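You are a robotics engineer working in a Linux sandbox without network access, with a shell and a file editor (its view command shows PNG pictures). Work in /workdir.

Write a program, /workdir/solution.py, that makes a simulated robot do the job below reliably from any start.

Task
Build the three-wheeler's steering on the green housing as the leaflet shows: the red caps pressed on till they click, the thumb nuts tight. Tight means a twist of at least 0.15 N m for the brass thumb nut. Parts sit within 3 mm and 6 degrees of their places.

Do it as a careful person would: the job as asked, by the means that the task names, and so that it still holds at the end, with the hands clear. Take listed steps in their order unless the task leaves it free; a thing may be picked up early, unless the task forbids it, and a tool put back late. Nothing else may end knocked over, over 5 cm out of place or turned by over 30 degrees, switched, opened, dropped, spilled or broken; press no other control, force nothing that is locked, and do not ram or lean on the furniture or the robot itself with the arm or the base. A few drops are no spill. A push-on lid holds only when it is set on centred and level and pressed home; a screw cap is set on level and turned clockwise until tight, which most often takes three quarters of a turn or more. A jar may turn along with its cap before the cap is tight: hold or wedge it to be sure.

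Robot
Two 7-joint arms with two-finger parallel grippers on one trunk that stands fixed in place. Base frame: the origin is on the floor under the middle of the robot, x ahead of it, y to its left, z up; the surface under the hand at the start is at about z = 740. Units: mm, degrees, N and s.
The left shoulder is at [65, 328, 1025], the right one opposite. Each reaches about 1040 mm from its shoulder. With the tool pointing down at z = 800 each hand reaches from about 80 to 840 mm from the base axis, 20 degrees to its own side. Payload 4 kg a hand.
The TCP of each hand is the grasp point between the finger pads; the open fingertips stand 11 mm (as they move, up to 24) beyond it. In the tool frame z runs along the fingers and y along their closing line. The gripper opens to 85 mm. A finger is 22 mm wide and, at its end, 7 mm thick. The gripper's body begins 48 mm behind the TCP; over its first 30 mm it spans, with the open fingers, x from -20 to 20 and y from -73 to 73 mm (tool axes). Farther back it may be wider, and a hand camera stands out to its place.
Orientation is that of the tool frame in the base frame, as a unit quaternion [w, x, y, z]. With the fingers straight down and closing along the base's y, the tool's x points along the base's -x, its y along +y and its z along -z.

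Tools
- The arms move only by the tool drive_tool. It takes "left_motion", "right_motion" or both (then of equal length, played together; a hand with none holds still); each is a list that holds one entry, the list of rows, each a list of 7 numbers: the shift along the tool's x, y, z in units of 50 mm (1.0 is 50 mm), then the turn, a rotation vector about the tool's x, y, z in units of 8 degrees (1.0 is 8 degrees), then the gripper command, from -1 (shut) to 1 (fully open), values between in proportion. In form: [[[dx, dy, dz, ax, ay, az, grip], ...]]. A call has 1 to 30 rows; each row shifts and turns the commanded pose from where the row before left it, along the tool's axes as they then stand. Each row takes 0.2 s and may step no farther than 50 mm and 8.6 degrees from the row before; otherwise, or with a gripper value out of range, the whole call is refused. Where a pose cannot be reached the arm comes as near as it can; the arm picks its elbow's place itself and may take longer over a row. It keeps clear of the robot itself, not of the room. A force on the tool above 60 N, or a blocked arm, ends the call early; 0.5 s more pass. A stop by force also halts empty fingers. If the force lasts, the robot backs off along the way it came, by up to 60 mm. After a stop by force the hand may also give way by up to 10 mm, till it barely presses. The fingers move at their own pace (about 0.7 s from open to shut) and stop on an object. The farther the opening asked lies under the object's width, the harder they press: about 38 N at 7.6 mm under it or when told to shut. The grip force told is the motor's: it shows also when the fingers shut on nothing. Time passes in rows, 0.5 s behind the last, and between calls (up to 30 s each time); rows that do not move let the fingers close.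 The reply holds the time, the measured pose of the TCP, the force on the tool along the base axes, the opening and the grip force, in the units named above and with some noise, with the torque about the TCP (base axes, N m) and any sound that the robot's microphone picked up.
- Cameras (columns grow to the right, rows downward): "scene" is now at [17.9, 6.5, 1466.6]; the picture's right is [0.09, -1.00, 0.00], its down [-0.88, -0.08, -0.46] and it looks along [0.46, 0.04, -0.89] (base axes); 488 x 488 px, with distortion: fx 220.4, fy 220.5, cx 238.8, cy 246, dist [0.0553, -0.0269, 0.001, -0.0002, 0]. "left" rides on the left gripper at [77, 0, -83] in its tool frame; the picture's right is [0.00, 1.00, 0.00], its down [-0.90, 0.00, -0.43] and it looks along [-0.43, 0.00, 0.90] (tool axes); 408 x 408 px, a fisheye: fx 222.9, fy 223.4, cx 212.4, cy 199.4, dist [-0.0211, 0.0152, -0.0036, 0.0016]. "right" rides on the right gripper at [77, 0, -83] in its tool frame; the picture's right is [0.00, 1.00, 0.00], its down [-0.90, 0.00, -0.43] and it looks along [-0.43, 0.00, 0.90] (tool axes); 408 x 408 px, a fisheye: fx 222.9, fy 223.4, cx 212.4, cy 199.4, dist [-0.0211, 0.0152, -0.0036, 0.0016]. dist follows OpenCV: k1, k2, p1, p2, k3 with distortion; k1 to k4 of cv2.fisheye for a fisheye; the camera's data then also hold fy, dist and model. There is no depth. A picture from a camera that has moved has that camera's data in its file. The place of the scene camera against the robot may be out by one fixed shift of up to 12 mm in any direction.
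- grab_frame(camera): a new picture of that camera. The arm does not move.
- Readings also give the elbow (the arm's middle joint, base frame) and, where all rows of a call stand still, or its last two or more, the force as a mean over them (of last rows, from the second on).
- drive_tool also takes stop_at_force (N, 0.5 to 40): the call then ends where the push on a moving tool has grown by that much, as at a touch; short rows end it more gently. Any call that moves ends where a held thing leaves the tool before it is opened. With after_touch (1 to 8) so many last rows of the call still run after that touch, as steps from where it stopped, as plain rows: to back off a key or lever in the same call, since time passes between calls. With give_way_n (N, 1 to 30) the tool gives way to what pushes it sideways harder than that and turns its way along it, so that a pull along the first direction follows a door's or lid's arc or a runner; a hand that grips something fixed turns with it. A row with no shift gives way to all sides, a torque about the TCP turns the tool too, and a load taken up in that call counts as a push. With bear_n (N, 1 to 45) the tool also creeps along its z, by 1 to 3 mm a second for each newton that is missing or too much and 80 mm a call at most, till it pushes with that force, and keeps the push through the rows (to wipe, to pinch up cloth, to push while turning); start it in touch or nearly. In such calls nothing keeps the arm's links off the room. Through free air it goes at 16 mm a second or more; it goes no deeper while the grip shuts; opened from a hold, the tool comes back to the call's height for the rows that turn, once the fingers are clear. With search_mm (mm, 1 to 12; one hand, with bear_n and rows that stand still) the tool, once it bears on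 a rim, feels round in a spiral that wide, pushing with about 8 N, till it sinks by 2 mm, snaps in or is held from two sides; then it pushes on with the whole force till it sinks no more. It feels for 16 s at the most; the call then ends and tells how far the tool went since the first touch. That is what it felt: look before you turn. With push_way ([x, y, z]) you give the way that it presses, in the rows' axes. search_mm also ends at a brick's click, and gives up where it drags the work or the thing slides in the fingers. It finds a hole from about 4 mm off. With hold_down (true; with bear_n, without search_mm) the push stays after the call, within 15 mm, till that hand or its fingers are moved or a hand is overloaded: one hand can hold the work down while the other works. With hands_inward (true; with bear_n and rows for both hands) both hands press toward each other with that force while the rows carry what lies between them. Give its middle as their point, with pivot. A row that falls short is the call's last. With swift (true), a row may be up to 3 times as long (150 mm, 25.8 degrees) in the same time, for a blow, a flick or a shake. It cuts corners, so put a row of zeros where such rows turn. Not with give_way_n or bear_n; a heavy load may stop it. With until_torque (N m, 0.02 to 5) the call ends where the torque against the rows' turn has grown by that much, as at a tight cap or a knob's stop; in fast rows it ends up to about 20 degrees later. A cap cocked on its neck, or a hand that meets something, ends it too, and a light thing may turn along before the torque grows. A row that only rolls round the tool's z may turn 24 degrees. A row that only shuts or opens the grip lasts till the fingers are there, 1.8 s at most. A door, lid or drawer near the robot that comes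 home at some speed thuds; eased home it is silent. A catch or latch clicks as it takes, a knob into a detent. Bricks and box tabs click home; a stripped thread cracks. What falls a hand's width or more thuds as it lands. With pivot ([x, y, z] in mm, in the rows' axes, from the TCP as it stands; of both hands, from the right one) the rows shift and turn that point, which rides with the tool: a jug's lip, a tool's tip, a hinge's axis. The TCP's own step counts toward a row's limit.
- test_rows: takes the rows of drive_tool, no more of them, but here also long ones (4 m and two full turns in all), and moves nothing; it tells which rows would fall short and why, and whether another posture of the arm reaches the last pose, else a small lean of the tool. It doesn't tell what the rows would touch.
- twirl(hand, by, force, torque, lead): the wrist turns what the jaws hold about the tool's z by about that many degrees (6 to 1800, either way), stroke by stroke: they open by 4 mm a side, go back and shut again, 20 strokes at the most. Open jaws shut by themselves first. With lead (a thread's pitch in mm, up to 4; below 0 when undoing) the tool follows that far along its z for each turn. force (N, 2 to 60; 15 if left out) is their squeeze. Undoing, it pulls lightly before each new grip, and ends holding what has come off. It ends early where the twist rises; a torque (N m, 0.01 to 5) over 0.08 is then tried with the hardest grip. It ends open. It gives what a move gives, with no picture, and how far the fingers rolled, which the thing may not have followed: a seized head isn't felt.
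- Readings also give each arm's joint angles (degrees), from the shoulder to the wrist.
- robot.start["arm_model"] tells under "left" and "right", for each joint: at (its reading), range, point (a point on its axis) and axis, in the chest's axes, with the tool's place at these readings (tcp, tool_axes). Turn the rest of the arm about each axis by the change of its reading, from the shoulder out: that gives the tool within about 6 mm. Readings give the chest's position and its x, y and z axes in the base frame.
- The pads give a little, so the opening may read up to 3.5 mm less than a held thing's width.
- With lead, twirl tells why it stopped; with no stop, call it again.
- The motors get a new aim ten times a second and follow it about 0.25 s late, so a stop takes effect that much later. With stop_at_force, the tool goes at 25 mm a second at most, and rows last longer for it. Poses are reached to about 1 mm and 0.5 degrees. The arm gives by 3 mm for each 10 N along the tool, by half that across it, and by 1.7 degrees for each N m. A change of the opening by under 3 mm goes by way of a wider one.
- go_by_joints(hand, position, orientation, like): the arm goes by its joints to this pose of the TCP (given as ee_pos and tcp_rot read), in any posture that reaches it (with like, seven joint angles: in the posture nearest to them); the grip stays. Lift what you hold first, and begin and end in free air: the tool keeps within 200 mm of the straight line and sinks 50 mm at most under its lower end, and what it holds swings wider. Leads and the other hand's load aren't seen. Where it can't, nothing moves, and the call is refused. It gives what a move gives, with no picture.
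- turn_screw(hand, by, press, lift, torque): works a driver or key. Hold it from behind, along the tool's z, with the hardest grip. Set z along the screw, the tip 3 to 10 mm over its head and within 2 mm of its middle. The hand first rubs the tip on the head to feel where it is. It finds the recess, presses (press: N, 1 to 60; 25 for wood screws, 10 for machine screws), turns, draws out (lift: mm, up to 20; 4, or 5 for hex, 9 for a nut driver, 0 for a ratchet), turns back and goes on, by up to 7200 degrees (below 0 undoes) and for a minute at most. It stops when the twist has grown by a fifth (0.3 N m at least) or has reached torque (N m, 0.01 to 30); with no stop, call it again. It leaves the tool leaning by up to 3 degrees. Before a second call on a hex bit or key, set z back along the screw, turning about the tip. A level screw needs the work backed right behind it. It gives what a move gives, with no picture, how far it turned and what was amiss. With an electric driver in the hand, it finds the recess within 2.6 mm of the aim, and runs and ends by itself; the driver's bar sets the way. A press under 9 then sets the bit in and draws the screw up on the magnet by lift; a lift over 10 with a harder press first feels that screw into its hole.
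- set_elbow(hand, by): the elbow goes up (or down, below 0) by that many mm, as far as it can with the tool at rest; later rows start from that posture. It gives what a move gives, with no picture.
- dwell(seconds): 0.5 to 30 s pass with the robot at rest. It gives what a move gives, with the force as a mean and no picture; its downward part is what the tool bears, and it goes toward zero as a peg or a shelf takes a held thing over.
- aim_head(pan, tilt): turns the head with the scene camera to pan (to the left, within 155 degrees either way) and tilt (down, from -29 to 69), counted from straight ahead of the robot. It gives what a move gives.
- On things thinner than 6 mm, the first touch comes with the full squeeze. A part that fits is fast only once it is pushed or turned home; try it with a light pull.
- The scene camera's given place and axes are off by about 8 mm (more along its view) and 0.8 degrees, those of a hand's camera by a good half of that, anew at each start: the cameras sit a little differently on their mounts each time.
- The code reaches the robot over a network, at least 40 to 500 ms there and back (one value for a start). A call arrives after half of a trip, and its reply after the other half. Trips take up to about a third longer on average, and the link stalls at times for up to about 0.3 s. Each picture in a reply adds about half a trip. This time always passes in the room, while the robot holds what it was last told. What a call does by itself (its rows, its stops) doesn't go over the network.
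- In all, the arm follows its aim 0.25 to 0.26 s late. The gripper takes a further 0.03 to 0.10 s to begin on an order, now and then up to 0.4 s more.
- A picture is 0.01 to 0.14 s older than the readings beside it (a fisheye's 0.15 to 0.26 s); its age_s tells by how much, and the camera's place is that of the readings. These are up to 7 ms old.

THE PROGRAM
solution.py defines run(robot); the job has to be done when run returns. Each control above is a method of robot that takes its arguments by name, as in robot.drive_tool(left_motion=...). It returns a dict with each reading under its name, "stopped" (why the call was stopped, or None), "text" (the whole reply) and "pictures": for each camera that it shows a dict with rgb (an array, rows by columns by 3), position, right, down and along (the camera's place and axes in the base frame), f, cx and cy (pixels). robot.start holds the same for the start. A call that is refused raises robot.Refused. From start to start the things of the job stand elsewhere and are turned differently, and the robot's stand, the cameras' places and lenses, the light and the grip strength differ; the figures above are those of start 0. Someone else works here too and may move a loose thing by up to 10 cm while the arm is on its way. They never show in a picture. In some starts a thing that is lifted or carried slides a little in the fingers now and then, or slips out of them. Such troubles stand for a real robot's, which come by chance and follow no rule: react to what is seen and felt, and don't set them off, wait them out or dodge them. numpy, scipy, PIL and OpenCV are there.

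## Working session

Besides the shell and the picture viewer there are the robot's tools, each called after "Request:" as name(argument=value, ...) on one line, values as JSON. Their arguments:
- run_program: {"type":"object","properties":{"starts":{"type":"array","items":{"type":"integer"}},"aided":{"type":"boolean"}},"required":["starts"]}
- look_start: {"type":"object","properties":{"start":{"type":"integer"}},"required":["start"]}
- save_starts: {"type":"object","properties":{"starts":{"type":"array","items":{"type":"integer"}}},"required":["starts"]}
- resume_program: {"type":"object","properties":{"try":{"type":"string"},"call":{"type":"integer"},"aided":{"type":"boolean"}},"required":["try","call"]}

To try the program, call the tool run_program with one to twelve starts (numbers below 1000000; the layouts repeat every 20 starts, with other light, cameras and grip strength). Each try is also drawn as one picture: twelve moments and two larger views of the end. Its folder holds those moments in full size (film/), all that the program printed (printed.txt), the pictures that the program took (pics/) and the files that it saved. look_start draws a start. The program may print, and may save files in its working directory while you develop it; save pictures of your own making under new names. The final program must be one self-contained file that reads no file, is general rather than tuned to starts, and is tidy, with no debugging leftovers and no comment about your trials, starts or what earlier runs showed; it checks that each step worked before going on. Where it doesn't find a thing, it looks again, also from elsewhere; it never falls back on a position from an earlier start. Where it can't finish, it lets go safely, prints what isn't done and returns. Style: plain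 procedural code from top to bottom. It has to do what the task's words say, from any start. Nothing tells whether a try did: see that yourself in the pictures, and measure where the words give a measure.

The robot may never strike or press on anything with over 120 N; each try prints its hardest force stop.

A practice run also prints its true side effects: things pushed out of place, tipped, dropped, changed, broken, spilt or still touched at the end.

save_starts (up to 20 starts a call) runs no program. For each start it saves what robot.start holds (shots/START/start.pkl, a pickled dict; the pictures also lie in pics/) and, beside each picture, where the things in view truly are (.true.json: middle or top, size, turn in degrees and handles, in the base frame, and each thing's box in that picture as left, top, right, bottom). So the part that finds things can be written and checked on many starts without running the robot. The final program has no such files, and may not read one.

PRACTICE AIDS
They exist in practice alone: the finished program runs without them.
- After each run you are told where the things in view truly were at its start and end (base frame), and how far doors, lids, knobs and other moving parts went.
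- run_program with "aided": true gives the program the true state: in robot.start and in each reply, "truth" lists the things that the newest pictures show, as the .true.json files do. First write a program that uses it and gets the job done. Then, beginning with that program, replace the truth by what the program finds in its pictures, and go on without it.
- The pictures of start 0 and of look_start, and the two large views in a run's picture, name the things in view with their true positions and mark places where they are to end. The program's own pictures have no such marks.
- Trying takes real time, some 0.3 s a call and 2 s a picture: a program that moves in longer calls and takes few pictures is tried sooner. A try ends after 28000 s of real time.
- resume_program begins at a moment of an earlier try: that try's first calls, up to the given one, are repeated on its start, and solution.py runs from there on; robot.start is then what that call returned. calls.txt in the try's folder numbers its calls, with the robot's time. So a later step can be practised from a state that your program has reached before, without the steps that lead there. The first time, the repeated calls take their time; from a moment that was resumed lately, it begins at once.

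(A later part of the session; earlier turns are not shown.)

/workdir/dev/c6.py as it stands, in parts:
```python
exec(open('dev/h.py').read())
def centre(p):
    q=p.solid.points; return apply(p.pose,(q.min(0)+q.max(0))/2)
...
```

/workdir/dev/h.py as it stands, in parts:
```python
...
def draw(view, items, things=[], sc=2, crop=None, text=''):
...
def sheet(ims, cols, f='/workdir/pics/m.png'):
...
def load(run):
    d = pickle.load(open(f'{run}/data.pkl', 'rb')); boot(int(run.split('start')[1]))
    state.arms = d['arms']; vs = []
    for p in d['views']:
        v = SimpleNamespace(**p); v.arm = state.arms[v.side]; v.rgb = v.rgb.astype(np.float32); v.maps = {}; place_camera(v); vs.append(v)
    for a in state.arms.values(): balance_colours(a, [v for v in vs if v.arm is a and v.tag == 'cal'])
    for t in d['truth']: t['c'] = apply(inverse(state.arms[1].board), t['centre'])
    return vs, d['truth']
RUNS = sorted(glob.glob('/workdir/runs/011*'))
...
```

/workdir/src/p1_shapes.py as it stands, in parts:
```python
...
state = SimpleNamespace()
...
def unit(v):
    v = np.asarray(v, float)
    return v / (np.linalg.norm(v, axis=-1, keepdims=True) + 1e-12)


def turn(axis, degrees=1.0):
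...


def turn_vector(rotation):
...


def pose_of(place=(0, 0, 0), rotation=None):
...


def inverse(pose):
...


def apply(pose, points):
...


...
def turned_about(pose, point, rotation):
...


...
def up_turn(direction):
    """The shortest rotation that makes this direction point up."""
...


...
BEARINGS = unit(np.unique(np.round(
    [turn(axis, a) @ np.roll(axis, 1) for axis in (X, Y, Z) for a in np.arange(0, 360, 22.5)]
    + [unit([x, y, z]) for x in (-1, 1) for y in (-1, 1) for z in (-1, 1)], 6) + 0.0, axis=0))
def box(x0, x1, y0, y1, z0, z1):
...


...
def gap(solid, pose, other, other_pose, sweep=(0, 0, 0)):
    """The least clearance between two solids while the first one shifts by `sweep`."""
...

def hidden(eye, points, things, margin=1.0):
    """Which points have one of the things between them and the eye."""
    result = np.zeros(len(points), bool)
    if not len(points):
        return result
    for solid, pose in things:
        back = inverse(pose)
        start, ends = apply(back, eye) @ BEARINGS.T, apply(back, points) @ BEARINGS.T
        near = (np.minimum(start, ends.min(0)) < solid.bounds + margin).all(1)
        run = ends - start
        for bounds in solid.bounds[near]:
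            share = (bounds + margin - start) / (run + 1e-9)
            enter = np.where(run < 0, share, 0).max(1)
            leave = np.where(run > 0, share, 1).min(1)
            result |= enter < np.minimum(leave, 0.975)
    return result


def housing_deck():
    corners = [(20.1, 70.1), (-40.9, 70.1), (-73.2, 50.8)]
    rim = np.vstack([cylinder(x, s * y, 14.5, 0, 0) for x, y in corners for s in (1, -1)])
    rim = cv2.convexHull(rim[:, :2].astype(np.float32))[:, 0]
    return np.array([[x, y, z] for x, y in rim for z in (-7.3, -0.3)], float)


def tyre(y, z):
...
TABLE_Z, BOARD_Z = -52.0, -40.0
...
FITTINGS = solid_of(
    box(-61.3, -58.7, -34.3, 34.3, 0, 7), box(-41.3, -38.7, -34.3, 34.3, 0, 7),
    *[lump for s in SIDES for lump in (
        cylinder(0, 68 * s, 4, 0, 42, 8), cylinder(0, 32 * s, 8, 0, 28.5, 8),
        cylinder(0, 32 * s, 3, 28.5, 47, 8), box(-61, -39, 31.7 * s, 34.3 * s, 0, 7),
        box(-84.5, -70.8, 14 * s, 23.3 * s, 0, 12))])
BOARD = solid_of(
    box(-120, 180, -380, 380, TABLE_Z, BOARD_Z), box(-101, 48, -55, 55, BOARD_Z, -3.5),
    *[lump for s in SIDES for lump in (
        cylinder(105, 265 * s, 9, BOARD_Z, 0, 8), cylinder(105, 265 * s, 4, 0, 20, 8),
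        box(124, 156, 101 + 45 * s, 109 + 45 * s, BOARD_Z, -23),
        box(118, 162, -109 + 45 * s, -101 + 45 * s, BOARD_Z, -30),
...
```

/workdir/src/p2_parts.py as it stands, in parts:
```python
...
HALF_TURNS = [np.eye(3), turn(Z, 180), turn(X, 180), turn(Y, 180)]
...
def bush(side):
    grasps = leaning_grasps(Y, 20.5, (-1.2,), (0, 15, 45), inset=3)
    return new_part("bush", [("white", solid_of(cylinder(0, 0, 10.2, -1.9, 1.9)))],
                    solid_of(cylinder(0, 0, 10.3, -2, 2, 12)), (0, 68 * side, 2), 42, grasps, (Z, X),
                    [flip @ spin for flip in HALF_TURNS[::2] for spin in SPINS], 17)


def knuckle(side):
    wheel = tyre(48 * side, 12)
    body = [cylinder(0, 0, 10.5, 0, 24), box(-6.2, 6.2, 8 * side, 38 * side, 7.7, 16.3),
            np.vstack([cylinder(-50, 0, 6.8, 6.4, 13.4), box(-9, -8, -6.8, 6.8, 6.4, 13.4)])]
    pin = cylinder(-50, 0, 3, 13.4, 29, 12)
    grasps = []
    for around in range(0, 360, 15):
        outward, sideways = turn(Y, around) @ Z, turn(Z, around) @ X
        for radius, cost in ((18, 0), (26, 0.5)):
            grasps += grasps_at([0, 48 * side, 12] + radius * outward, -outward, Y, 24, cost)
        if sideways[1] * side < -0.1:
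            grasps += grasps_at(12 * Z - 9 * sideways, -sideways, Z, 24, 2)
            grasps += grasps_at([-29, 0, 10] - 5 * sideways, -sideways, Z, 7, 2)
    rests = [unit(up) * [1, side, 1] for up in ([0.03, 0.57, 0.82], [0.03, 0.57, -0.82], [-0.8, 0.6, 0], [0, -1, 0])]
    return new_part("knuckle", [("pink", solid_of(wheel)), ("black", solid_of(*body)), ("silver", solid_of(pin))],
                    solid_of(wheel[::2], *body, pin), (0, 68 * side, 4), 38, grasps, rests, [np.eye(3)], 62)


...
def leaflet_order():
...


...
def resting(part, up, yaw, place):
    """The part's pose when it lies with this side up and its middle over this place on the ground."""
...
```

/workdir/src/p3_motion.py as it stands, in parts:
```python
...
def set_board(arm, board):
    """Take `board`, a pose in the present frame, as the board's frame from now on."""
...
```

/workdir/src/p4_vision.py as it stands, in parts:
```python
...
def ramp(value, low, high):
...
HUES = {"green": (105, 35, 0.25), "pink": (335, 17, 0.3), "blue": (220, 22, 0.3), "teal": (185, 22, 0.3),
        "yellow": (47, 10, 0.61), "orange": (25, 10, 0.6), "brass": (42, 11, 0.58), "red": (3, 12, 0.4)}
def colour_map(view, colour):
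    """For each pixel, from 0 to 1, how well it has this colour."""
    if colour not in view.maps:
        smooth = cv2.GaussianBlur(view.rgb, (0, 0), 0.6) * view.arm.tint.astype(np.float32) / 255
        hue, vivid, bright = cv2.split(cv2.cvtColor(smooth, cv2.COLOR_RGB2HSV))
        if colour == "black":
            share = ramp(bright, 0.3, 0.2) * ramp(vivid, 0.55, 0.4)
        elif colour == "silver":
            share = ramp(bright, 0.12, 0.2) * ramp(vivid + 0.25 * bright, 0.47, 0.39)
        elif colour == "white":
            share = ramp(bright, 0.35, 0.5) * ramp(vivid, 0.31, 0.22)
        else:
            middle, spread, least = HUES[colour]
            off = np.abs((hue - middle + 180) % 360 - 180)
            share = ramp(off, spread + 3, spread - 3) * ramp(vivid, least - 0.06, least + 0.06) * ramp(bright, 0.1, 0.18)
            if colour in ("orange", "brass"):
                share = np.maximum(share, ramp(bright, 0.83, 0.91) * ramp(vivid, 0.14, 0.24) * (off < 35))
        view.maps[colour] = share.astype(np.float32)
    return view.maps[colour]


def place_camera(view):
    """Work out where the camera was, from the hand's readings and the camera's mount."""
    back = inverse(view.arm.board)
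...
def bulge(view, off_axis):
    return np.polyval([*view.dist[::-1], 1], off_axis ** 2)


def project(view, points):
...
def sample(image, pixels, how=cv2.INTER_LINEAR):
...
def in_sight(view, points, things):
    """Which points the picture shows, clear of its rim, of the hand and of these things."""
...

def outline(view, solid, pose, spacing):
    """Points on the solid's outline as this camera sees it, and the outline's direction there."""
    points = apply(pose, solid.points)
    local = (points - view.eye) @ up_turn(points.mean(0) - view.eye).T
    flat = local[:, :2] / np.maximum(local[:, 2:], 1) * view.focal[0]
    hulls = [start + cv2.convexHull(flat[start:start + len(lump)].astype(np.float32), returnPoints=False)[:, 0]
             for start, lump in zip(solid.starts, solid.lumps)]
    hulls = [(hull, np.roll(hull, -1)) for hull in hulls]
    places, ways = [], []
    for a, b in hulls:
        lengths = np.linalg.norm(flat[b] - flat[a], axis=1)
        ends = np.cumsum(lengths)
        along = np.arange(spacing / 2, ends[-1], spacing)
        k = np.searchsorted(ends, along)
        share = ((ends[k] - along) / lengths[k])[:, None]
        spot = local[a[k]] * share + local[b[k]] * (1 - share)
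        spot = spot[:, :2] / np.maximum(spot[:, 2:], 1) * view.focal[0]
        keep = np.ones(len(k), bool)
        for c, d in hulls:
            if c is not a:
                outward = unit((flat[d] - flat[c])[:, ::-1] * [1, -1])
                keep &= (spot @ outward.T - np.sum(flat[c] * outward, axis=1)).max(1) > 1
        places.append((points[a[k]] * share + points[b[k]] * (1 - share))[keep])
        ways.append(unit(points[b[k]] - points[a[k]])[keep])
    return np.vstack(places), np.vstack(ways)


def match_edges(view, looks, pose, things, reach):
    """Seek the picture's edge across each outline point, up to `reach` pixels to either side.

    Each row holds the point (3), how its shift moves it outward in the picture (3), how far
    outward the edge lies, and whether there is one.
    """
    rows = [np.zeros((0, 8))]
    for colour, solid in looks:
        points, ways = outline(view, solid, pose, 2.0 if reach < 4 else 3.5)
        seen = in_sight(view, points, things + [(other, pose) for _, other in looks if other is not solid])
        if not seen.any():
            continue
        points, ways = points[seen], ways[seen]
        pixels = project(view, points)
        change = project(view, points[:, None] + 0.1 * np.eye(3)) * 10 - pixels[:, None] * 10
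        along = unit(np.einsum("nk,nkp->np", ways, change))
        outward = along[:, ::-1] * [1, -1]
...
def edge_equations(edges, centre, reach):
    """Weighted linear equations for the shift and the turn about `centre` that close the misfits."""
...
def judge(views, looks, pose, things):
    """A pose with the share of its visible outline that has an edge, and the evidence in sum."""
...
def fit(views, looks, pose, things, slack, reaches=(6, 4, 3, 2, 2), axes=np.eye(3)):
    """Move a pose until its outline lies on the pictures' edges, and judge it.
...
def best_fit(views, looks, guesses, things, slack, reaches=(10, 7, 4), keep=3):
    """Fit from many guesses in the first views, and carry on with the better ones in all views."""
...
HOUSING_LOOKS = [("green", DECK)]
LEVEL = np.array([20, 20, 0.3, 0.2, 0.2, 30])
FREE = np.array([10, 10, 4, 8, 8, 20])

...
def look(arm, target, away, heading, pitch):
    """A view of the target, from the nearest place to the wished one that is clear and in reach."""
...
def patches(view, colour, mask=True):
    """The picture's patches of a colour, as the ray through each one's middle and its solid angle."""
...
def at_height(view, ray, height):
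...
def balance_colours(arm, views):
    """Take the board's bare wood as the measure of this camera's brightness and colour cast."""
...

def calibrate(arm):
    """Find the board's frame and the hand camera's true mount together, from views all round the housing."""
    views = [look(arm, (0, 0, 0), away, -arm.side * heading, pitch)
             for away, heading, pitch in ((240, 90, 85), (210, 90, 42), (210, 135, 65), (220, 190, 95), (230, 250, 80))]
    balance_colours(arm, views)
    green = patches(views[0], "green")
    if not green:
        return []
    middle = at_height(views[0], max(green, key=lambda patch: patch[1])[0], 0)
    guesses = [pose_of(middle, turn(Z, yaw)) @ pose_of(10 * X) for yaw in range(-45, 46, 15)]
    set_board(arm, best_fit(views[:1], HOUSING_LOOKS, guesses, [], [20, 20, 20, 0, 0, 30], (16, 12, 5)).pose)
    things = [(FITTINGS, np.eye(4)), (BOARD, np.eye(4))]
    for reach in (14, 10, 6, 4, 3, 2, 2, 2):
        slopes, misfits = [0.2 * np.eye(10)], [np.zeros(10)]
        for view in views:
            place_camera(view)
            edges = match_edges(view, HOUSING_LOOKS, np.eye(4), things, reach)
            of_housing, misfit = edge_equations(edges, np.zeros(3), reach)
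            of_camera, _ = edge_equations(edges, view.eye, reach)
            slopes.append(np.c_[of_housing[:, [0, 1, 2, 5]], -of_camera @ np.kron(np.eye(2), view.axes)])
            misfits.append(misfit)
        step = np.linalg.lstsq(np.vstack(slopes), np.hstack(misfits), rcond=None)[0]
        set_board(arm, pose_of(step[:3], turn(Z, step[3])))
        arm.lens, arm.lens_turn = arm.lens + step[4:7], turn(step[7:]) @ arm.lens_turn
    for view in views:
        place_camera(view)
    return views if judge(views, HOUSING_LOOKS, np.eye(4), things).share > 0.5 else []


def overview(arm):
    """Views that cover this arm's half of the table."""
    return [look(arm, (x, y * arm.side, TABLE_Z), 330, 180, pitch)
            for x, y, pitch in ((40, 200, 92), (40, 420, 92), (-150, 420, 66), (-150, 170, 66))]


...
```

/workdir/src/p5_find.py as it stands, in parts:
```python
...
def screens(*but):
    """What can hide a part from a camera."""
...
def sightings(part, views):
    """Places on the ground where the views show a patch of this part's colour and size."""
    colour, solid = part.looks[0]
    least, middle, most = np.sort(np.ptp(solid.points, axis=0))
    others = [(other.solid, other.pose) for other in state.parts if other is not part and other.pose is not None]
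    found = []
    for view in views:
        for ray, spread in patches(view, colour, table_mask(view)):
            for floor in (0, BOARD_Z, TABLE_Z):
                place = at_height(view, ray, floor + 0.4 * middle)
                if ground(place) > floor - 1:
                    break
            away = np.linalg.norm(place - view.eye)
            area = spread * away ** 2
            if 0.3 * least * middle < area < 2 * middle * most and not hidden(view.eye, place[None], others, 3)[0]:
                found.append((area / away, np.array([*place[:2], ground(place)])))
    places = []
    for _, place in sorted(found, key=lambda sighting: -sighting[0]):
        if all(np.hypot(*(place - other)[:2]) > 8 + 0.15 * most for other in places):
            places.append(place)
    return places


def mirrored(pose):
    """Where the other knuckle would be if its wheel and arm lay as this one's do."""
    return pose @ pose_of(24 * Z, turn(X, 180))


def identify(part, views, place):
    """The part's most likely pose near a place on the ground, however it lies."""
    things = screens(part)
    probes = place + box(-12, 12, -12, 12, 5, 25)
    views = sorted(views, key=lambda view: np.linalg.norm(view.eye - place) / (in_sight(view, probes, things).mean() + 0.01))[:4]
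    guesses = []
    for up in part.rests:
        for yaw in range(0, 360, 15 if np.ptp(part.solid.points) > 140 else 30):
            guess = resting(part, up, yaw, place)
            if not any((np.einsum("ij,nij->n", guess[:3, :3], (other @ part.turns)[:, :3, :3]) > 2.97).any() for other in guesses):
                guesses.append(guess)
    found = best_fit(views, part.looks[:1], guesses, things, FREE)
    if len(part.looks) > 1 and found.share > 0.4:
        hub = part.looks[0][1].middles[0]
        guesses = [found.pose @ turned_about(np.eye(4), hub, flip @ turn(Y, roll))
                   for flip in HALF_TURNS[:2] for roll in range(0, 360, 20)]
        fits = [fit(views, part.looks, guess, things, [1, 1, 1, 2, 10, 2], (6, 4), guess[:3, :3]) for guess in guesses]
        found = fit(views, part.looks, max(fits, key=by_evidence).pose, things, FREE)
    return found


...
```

View /workdir/pics/m.png

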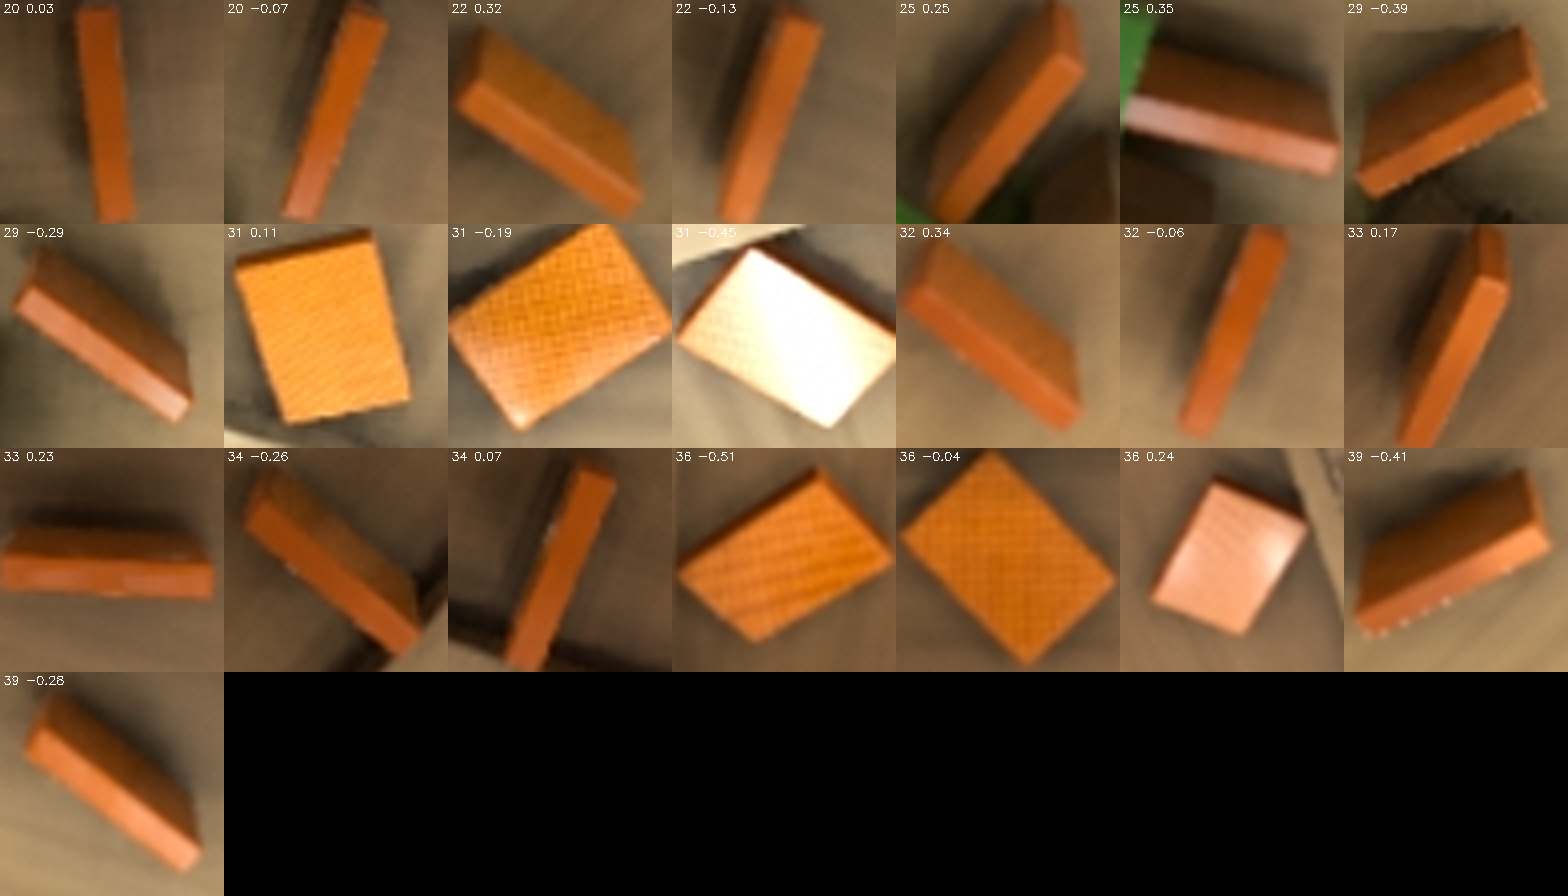

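```bash
cd /workdir && python3 - <<'E'
s=open('/workdir/src/p4_vision.py').read()
old=s[s.index('        elif colour == "white":'):s.index('        view.maps[colour] = share')]
new='''        else:
            middle, spread, least = HUES[colour]
            off = np.abs((hue - middle + 180) % 360 - 180)
            share = ramp(off, spread + 3, spread - 3) * ramp(vivid, least - 0.06, least + 0.06) * ramp(bright, 0.1, 0.18)
            if colour in ("orange", "brass"):
                glint = ramp(bright, 0.83, 0.91) * ramp(vivid, 0.14, 0.24) * (off < 35)
                share = np.maximum.reduce([share, glint, ramp(view.rgb[..., 1], 240, 252)])
            if colour in ("orange", "red"):
                sheen = ramp(off, spread + 3, spread) * ramp(hue, 29, 26) * ramp(vivid, 0.2, 0.28) * ramp(bright, 0.35, 0.5)
                share = np.maximum(share, sheen)
'''
s=s.replace(old,new)
old=s[s.index('def outline'):s.index('def match_edges')]
new='''def outline(view, solid, pose, spacing):
    """Points on the solid's outline as this camera sees it, and the outline's direction there."""
    points = apply(pose, solid.points)
    local = (points - view.eye) @ up_turn(points.mean(0) - view.eye).T
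    flat = local[:, :2] / np.maximum(local[:, 2:], 1) * view.focal[0]
    hulls = [start + cv2.convexHull(flat[start:start + len(lump)].astype(np.float32), returnPoints=False)[:, 0]
             for start, lump in zip(solid.starts, solid.lumps)]
    a, b = np.concatenate(hulls), np.concatenate([piece for hull in hulls for piece in (hull[1:], hull[:1])])
    sides = flat[b] - flat[a]
    lengths = np.hypot(sides[:, 0], sides[:, 1]) + 1e-9
    ends = np.cumsum(lengths)
    along = np.arange(spacing / 2, min(ends[-1], 5000), spacing)
    k = np.searchsorted(ends, along)
    share = ((ends[k] - along) / lengths[k])[:, None]
    if len(hulls) > 1:
        spots = local[a[k]] * share + local[b[k]] * (1 - share)
        spots = spots[:, :2] / np.maximum(spots[:, 2:], 1) * view.focal[0]
        outward = sides[:, ::-1] * [1, -1] / lengths[:, None]
        firsts = np.cumsum([0] + [len(hull) for hull in hulls[:-1]])
        outside = np.maximum.reduceat(spots @ outward.T - np.sum(flat[a] * outward, axis=1), firsts, axis=1)
        alone = (outside < 1).sum(1) < 2
        k, share = k[alone], share[alone]
    return points[a[k]] * share + points[b[k]] * (1 - share), unit(points[b[k]] - points[a[k]])


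'''
s=s.replace(old,new)
s=s.replace("    return np.polyval([*view.dist[::-1], 1], off_axis ** 2)","    k1, k2, k3, k4 = view.dist\n    square = off_axis ** 2\n    return 1 + square * (k1 + square * (k2 + square * (k3 + square * k4)))")
s=s.replace('''            if reach''','''            if reach''')
open('/workdir/src/p4_vision.py','w').write(s)

s=open('/workdir/src/p1_shapes.py').read()
old=s[s.index('def hidden'):s.index('def housing_deck')]
new='''def hidden(eye, points, things, margin=1.0):
    """Which points have one of the things between them and the eye."""
    result = np.zeros(len(points), bool)
    for solid, pose in things if len(points) else []:
        ways = pose[:3, :3] @ BEARINGS.T
        start, run = (eye - pose[:3, 3]) @ ways, (points - eye) @ ways + 1e-9
        for bounds in solid.bounds[(start + np.minimum(run.min(0), 0) < solid.bounds + margin).all(1)]:
            share = (bounds + margin - start) / run
            result |= np.where(run < 0, share, 0).max(1) < np.where(run > 0, share, 0.975).min(1)
    return result


def in_the_way(things, eyes, place, radius):
    """The things' lumps that may hide a ball of this radius from one of the eyes."""
    line = np.vstack([np.linspace(eye, place, 30) for eye in eyes])
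    kept = []
    for solid, pose in things:
        beyond = (apply(inverse(pose), line) @ BEARINGS.T)[:, None] - solid.bounds
        near = (beyond.max(2) < np.tile(np.linspace(8, radius + 8, 30), len(eyes))[:, None]).any(0)
        if near.any():
            kept.append((SimpleNamespace(bounds=solid.bounds[near]), pose))
    return kept


'''
s=s.replace(old,new)
s=s.replace("    return v / (np.linalg.norm(v, axis=-1, keepdims=True) + 1e-12)","    return v / np.sqrt((v * v).sum(-1, keepdims=True) + 1e-24)")
open('/workdir/src/p1_shapes.py','w').write(s)
s=open('/workdir/src/p2_parts.py').read()
s=s.replace('("white", ','("silver", ')
open('/workdir/src/p2_parts.py','w').write(s)

s=open('/workdir/src/p5_find.py').read()
old=s[s.index('    places = []\n'):s.index('def mirrored')]
new='''    places, near = [], 8 + 0.15 * most
    for _, place in sorted(found, key=lambda one: -sum(weight / (1 + (np.linalg.norm(one[1] - at) / near) ** 4)
                                                       for weight, at in found + [one])):
        if all(np.hypot(*(place - other)[:2]) > near for other in places):
            places.append(place)
    return places


'''
s=s.replace(old,new)
old=s[s.index('def identify'):]
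new='''def fill(views, looks, pose):
    """How much of the outline's inside has the right colour in the views."""
    colour, solid = looks[0]
    inside = apply(pose, np.vstack([middle + share * (lump[::len(lump) // 24 + 1] - middle)
                                    for lump, middle in zip(solid.lumps, solid.middles) for share in (0.6, 0.9)]))
    return sum(sample(colour_map(view, colour), project(view, inside)[None]).mean() for view in views)


def identify(part, views, place):
    """The part's most likely pose near a place on the ground, however it lies."""
    radius = np.linalg.norm(part.solid.points - part.looks[0][1].middles[0], axis=1).max()
    probes = place + radius * box(-0.5, 0.5, -0.5, 0.5, 0.3, 0.6)
    views = sorted(views, key=lambda view: np.linalg.norm(view.eye - place)
                   / (in_sight(view, probes, screens(part)).mean() ** 2 + 0.01))[:4]
    things = in_the_way(screens(part), [view.eye for view in views], place + 0.4 * radius * Z, radius + 5)
    guesses = []
    for up in part.rests:
        kept = []
        for yaw in range(0, 360, 15):
            guess = resting(part, up, yaw, place)
            if not any((np.sum(guess[:3, :3] * (other @ part.turns)[:, :3, :3], axis=(1, 2)) > 2.97).any() for other in kept):
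                kept.append(guess)
        guesses += sorted(kept, key=lambda pose: -fill(views[:2], part.looks, pose))[:3]
    fits = [fit(views[:2], part.looks[:1], guess, things, LYING, (10, 6, 3)) for guess in guesses]
    fits = [fit(views, part.looks[:1], found.pose, things, LYING, (6, 3, 2)) for found in sorted(fits, key=by_evidence)[-4:]]
    found = max(fits, key=lambda one: one.evidence * (1.15 if one.pose[2, 2] > 0.9 else 1))
    leaning = max((fit(views, part.looks[:1], one.pose, things, FREE) for one in sorted(fits, key=by_evidence)[-2:]), key=by_evidence)
    if leaning.share > found.share + 0.08:
        found = leaning
    if len(part.looks) > 1 and found.share > 0.4:
        hub = part.looks[0][1].middles[0]
        guesses = [leaning.pose @ turned_about(np.eye(4), hub, flip @ turn(Y, roll))
                   for flip in HALF_TURNS[:2] for roll in range(0, 360, 15)]
        guesses = [guess for guess in guesses if apply(guess, part.solid.points)[:, 2].min() > TABLE_Z - 9] or guesses
        guesses.sort(key=lambda pose: -fill(views, part.looks[1:], pose))
        found = max((fit(views, part.looks, guess, things, FREE) for guess in guesses[:5]), key=by_evidence)
    return found


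def survey(parts, views):
    """Give each of these parts its pose from the views; twins go to the side of their places."""
    for name in ("knuckle", "plate", "cap", "reflector", "block", "nut", "rod", "bush"):
        twins, fits = [part for part in parts if part.name == name], []
        if not twins:
            continue
        solid = twins[0].solid
        for place in sightings(twins[0], views)[:8]:
            sure = [found.pose for found in fits if found.share > 0.75]
            if len(sure) < len(twins) + (name == "block") and not hidden(place + 200 * Z, place[None], [(solid, pose) for pose in sure], 12)[0]:
                fits.append(identify(twins[0], views, place))
        poses = []
        for found in sorted(fits, key=lambda found: -found.share):
            if found.share > 0.5 and all(gap(solid, found.pose, solid, pose) > -2 for pose in poses):
                poses.append(found.pose)
        state.note = getattr(state, 'note', '') + f' {name} ' + ','.join(f'{f.share:.2f}' for f in fits)
        for part, pose in zip(twins, sorted(poses[:len(twins)], key=lambda pose: -pose[1, 3])):
            part.pose = mirrored(pose) if name == "knuckle" and part is not twins[0] else pose


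'''
s=s.replace(old,new)
open('/workdir/src/p5_find.py','w').write(s)
s=open('/workdir/src/p4_vision.py').read()
s=s.replace("FREE = np","LYING = np.array([10, 10, 2, 0.05, 0.05, 20])\nFREE = np")
open('/workdir/src/p4_vision.py','w').write(s)
E
export OMP_NUM_THREADS=1 OPENBLAS_NUM_THREADS=1; (python3 dev/c6.py 0 1 2 3 4 > /tmp/a &  python3 dev/c6.py 5 6 7 8 9 > /tmp/b; wait); cat /tmp/a /tmp/b
```

```text
20 8  knuckle 0.76,0.66 plate 0.90 cap 0.79,0.77 reflector 0.94 block 0.82,0.70,0.47,0.70,0.45,0.70,0.38,0.04 nut 0.79,0.64,0.60,0.00,0.19,0.00,0.11,0.00 rod 0.71,0.39,0.60,0.67,0.22,0.05,0.40,0.35 bush 0.89,0.85
     
22 6  knuckle 0.46,0.88 plate 0.89 cap 0.87,0.65,0.39,0.11,0.65,0.14,0.35 reflector 0.89 block 0.80,0.67,0.23,0.50,0.66 nut 0.76,0.71,0.55,0.19 rod 0.45,0.54,0.24,0.33,0.79 bush 0.90,0.71,0.53,0.50,0.00,0.00,0.00,0.15
      knuckle MISSING cap e3.6 t0/0 nut e3.6 t13/0
25 7  knuckle 0.45,0.46,0.23,0.26 plate 0.91 cap 0.77,0.95 reflector 0.90 block 0.80,0.86,0.40,0.31,0.34 nut 0.60,0.78,0.67,0.00,0.10 rod 0.56,0.70,0.63,0.44,0.30,0.05,0.38,0.61 bush 0.90,0.94
      block e3.5 t0/0 knuckle MISSING knuckle MISSING
29 4  knuckle 0.79,0.84 plate 0.91 cap 0.88,0.83 reflector 0.90 block 0.86,0.87,0.37,0.34,0.00 nut 0.84,0.69,0.47,0.76 rod 0.57,0.75 bush 0.91,0.86
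      nut e91.5 t0/0
31 6  knuckle 0.51,0.82,0.64 plate 0.87 cap 0.70,0.71,0.85 reflector 0.19,0.51,0.26,0.50,0.09,0.24,0.54,0.36 block 0.62,0.69,0.88,0.26,0.07 nut 0.42,0.67,0.40,0.75,0.59,0.17,0.46,0.22 rod 0.80 bush 0.80,0.89
      block e1.3 t14/0 rod e1.3 t18/0 nut e149.0 t0/0 nut e2.4 t13/0
32 7  knuckle 0.83,0.82 plate 0.91 cap 0.69,0.91 reflector 0.88 block 0.88,0.71,0.41,0.55,0.00 nut 0.62,0.71,0.71,0.00,0.28,0.66,0.21 rod 0.64,0.63,0.60,0.24,0.07,0.36,0.65,0.09 bush 0.78,0.95
      rod e307.7 t0/0 nut e288.2 t90/0
33 4  knuckle 0.74,0.17 plate 0.92 cap 0.87,0.91 reflector 0.84 block 0.89,0.85,0.41,0.34,0.00 nut 0.69,0.70,0.11,0.17,0.00 rod 0.52,0.82 bush 0.93,0.89
      knuckle e2.3 t58/125 knuckle MISSING nut e3.3 t90/0
34 8  knuckle 0.27,0.30,0.80 plate 0.89 cap 0.88,0.11,0.89 reflector 0.84 block 0.85,0.78,0.54,0.47,0.00,0.37 nut 0.77,0.70,0.62,0.00,0.54,0.00,0.03 rod 0.44,0.73,0.47,0.65,0.20,0.32,0.32,0.43 bush 0.91,0.89
      block e2.8 t17/43 knuckle MISSING
36 6  knuckle 0.71,0.69 plate 0.90 cap 0.84,0.93 reflector 0.85 block 0.81,0.78,0.37,0.48 nut 0.33,0.82,0.75 rod 0.62,0.20,0.52,0.49,0.50,0.52,0.11,0.35 bush 0.93,0.90
      block e1.5 t0/90 rod e3.6 t106/11 nut e2.5 t16/0
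39 6  knuckle 0.27,0.92 plate 0.92 cap 0.82,0.86 reflector 0.86 block 0.74,0.78,0.38,0.28 nut 0.64,0.84,0.70,0.45,0.18 rod 0.54,0.70,0.40,0.69,0.19,0.66,0.67,0.38 bush 0.89,0.93
      knuckle e0.8 t135/44 knuckle MISSING
```

```bash
cd /workdir && python3 - <<'E'
s=open('/workdir/src/p4_vision.py').read()
old=s[s.index('def calibrate'):s.index('def overview')]
new='''def adjust_mount(arm, views):
    """Fit the board's frame and the camera's true mount together to the housing's outline."""
    things = [(FITTINGS, np.eye(4)), (BOARD, np.eye(4))]
    for reach in (14, 10, 6, 4, 3, 2, 2, 2):
        slopes, misfits = [0.2 * np.eye(10)], [np.zeros(10)]
        for view in views:
            place_camera(view)
            edges = match_edges(view, HOUSING_LOOKS, np.eye(4), things, reach)
            of_housing, misfit = edge_equations(edges, np.zeros(3), reach)
            of_camera, _ = edge_equations(edges, view.eye, reach)
            slopes.append(np.c_[of_housing[:, [0, 1, 2, 5]], -of_camera @ np.kron(np.eye(2), view.axes)])
            misfits.append(misfit)
        step = np.linalg.lstsq(np.vstack(slopes), np.hstack(misfits), rcond=None)[0]
        set_board(arm, pose_of(step[:3], turn(Z, step[3])))
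        arm.lens, arm.lens_turn = arm.lens + step[4:7], turn(step[7:]) @ arm.lens_turn
    for view in views:
        place_camera(view)
    return judge(views, HOUSING_LOOKS, np.eye(4), things).share > 0.5


def calibrate(arm):
    """Take views all round the housing and over the table; none are given if the housing is not found."""
    views = [look(arm, (0, 0, 0), away, -arm.side * heading, pitch)
             for away, heading, pitch in ((240, 90, 85), (210, 90, 42), (210, 135, 65), (220, 190, 95), (230, 250, 80))]
    balance_colours(arm, views)
    green = patches(views[0], "green")
    if not green:
        return []
    middle = at_height(views[0], max(green, key=lambda patch: patch[1])[0], 0)
    guesses = [pose_of(middle, turn(Z, yaw)) @ pose_of(10 * X) for yaw in range(-45, 46, 15)]
    set_board(arm, best_fit(views[:1], HOUSING_LOOKS, guesses, [], [20, 20, 20, 0, 0, 30], (16, 12, 5)).pose)
    if not adjust_mount(arm, views):
        return []
    views += overview(arm)
    return views if adjust_mount(arm, views) else []


'''
s=s.replace(old,new)
open('/workdir/src/p4_vision.py','w').write(s)
s=open('/workdir/dev/h.py').read()
s=s.replace("v.tag == 'cal'])\n","v.tag == 'cal']); adjust_mount(a, [v for v in vs if v.arm is a and v.tag in ('cal','over')]); [place_camera(v) for v in vs]\n")
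open('/workdir/dev/h.py','w').write(s)
E
cat > dev/c9.py <<'E'
exec(open('dev/h.py').read())
for r in RUNS:
    vs,tr=load(r); o=r[-2:]
    for a in state.arms.values():
        o+=f' | {a.board[:3,3]} {turn_vector(a.board[:3,:3])[2]:.2f}'
        adjust_mount(a,[v for v in vs if v.arm is a]); o+=f' {turn_vector(a.board[:3,:3])[2]:.2f}'
    print(o)
print([round(judge([v],HOUSING_LOOKS,np.eye(4),[(FITTINGS, np.eye(4)), (BOARD, np.eye(4))]).share,2) for v in vs if v.tag in('cal','over')])
E
python3 dev/c9.py
```

```text
20 | [636.26 136.21 791.62] 0.10 0.03 | [636.2  136.15 791.78] -0.01 0.01
22 | [636.31  35.82 791.81] 0.15 -0.00 | [636.11  35.81 791.75] 0.09 0.13
25 | [586.23  35.74 791.82] 0.05 -0.13 | [586.21  35.8  791.64] -0.04 -0.08
29 | [586.24 -63.61 791.4 ] 0.14 -0.00 | [586.08 -63.59 792.2 ] 0.01 0.11
31 | [586.33  36.05 791.44] 0.16 0.05 | [586.18  35.85 792.08] 0.04 0.05
32 | [586.3  -14.02 791.67] 0.13 0.02 | [586.17 -13.96 791.85] -0.00 0.00
33 | [636.12  86.23 791.81] 0.13 0.07 | [635.93  86.25 792.1 ] 0.04 0.14
34 | [585.9  -14.3  791.46] 0.07 0.03 | [585.72 -14.38 792.21] 0.01 0.10
36 | [586.23  36.19 791.41] 0.01 -0.12 | [586.12  36.18 792.  ] 0.04 0.03
39 | [586.28  35.77 791.35] 0.02 -0.05 | [586.19  35.9  791.5 ] -0.02 -0.01
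[np.float64(0.92), np.float64(0.91), np.float64(0.89), np.float64(0.93), np.float64(0.91), np.float64(0.77), np.float64(0.87), np.float64(0.0), np.float64(0.73), np.float64(0.95), np.float64(0.9), np.float64(0.92), np.float64(0.92), np.float64(0.89), np.float64(0.81), np.float64(0.68), np.float64(0.94), np.float64(0.84)]
```

```bash
cd /workdir && cat > dev/c10.py <<'E'
exec(open('dev/h.py').read())
name=sys.argv[1]; ims=[]; out=[]
for r in RUNS:
    vs,tr=load(r); state.parts=leaflet_order()
    for t in [t for t in tr if name in t['name']]:
        side=1 if t['c'][1]>0 else -1
        p=[p for p in state.parts if p.name==name][0 if side>0 else -1]
        views=[v for v in vs if name in v.tag and v.side==side and np.linalg.norm(project(v,t['c'])-204)<30]
        places=sorted(sightings(p,views),key=lambda q:np.hypot(*(q-t['c'])[:2]))
        if not places: print(r[-2:],'none'); continue
        f=identify(p,views,places[0]); out.append((r,side,t['c'],f.pose))
        o=f"{r[-2:]} {side} sh {f.share:.2f} ev {f.evidence:.0f} tilt {np.degrees(np.arccos(f.pose[2,2])):.0f}/{t['tilt']} up {f.pose[2,:3]} mid {apply(f.pose,p.looks[0][1].middles[0]).round()} place {places[0].round()} low {apply(f.pose,p.solid.points)[:,2].min():.1f}"
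        if name=='knuckle':
            q=[q for q in state.parts if q.name==name and q is not p][0]; g=fit(views,q.looks,mirrored(f.pose),screens(p),FREE); o+=f' mirror {g.evidence:.0f}'
        print(o,flush=True)
        ims+=[draw(v,[(p.looks,f.pose)],screens(p),sc=float(sys.argv[2]),crop=int(sys.argv[3]),text=f'{r[-2:]} {side}') for v in views[:3]]
sheet(ims[:int(sys.argv[5])],int(sys.argv[4])); pickle.dump(out,open(f'dev/{name}.pkl','wb'))
E
python3 dev/c10.py knuckle 1.3 150 9 60
```

```text
20 1 sh 0.29 ev -53 tilt 35/145 up [0.03 0.57 0.82] mid [157. 471. -11.] place [155. 462. -52.] low -54.1 mirror -67
20 -1 sh 0.84 ev 272 tilt 125/125 up [-0.58 -0.57 -0.58] mid [-147. -433.   -9.] place [-138. -445.  -52.] low -51.9 mirror 227
22 1 sh 0.94 ev 353 tilt 90/90 up [-0.78  0.63 -0.  ] mid [141. 483. -11.] place [151. 475. -52.] low -52.4 mirror 274
22 -1 sh 0.83 ev 257 tilt 35/35 up [ 0.01 -0.57  0.82] mid [  76. -341.    3.] place [  61. -344.  -40.] low -40.2 mirror 234
25 1 sh 0.87 ev 310 tilt 37/36 up [0.13 0.58 0.8 ] mid [104. 451.  -8.] place [114. 461. -52.] low -52.1 mirror 288
25 -1 sh 0.72 ev 182 tilt 92/91 up [ 0.04  1.   -0.03] mid [ 296. -231.  -38.] place [ 314. -256.  -52.] low -51.5 mirror 124
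29 1 sh 0.87 ev 288 tilt 145/145 up [ 0.01  0.57 -0.82] mid [-31. 509.  -9.] place [-21. 507. -52.] low -52.5 mirror 245
29 -1 sh 0.84 ev 268 tilt 35/35 up [-0.   -0.57  0.82] mid [ 122. -333.    3.] place [ 133. -331.  -40.] low -40.1 mirror 242
31 1 sh 0.86 ev 288 tilt 35/35 up [0.   0.58 0.82] mid [177. 326.   3.] place [180. 311. -40.] low -40.7 mirror 276
31 -1 sh 0.86 ev 286 tilt 35/35 up [ 0.01 -0.57  0.82] mid [-192.  -80.   -9.] place [-208.  -83.  -52.] low -51.9 mirror 254
32 1 sh 0.82 ev 247 tilt 35/35 up [0.01 0.57 0.82] mid [ 23. 191.   3.] place [ 33. 180. -40.] low -40.6 mirror 219
32 -1 sh 0.76 ev 167 tilt 145/145 up [-0.04 -0.58 -0.82] mid [ 309. -252.   -8.] place [ 294. -253.  -52.] low -52.0 mirror 158
33 1 sh 0.19 ev -85 tilt 90/3 up [-0.8  0.6 -0. ] mid [ 84. 354.   1.] place [ 89. 340. -40.] low -41.0 mirror -154
33 -1 sh 0.85 ev 280 tilt 126/125 up [-0.58 -0.57 -0.59] mid [  26. -474.   -9.] place [  31. -461.  -52.] low -51.8 mirror 239
34 1 sh 0.69 ev 186 tilt 24/24 up [0.01 0.41 0.91] mid [180. 351.  -5.] place [168. 350. -40.] low -51.4 mirror 167
34 -1 sh 0.73 ev 225 tilt 18/18 up [ 0.05 -0.3   0.95] mid [  40. -252.    8.] place [  44. -252.  -40.] low -40.4 mirror 206
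36 1 sh 0.77 ev 232 tilt 34/35 up [-0.    0.56  0.83] mid [ 59. 349.   3.] place [ 43. 349. -40.] low -40.4 mirror 208
36 -1 sh 0.81 ev 249 tilt 34/35 up [ 0.01 -0.56  0.83] mid [  23. -243.    3.] place [  26. -228.  -40.] low -40.8 mirror 232
39 1 sh 0.88 ev 299 tilt 145/145 up [ 0.01  0.57 -0.82] mid [ 61. 459.  -9.] place [ 69. 451. -52.] low -52.2 mirror 260
39 -1 sh 0.89 ev 285 tilt 44/44 up [ 0.14 -0.68  0.72] mid [ 208. -363.   -3.] place [ 211. -376.  -52.] low -51.3 mirror 271
```

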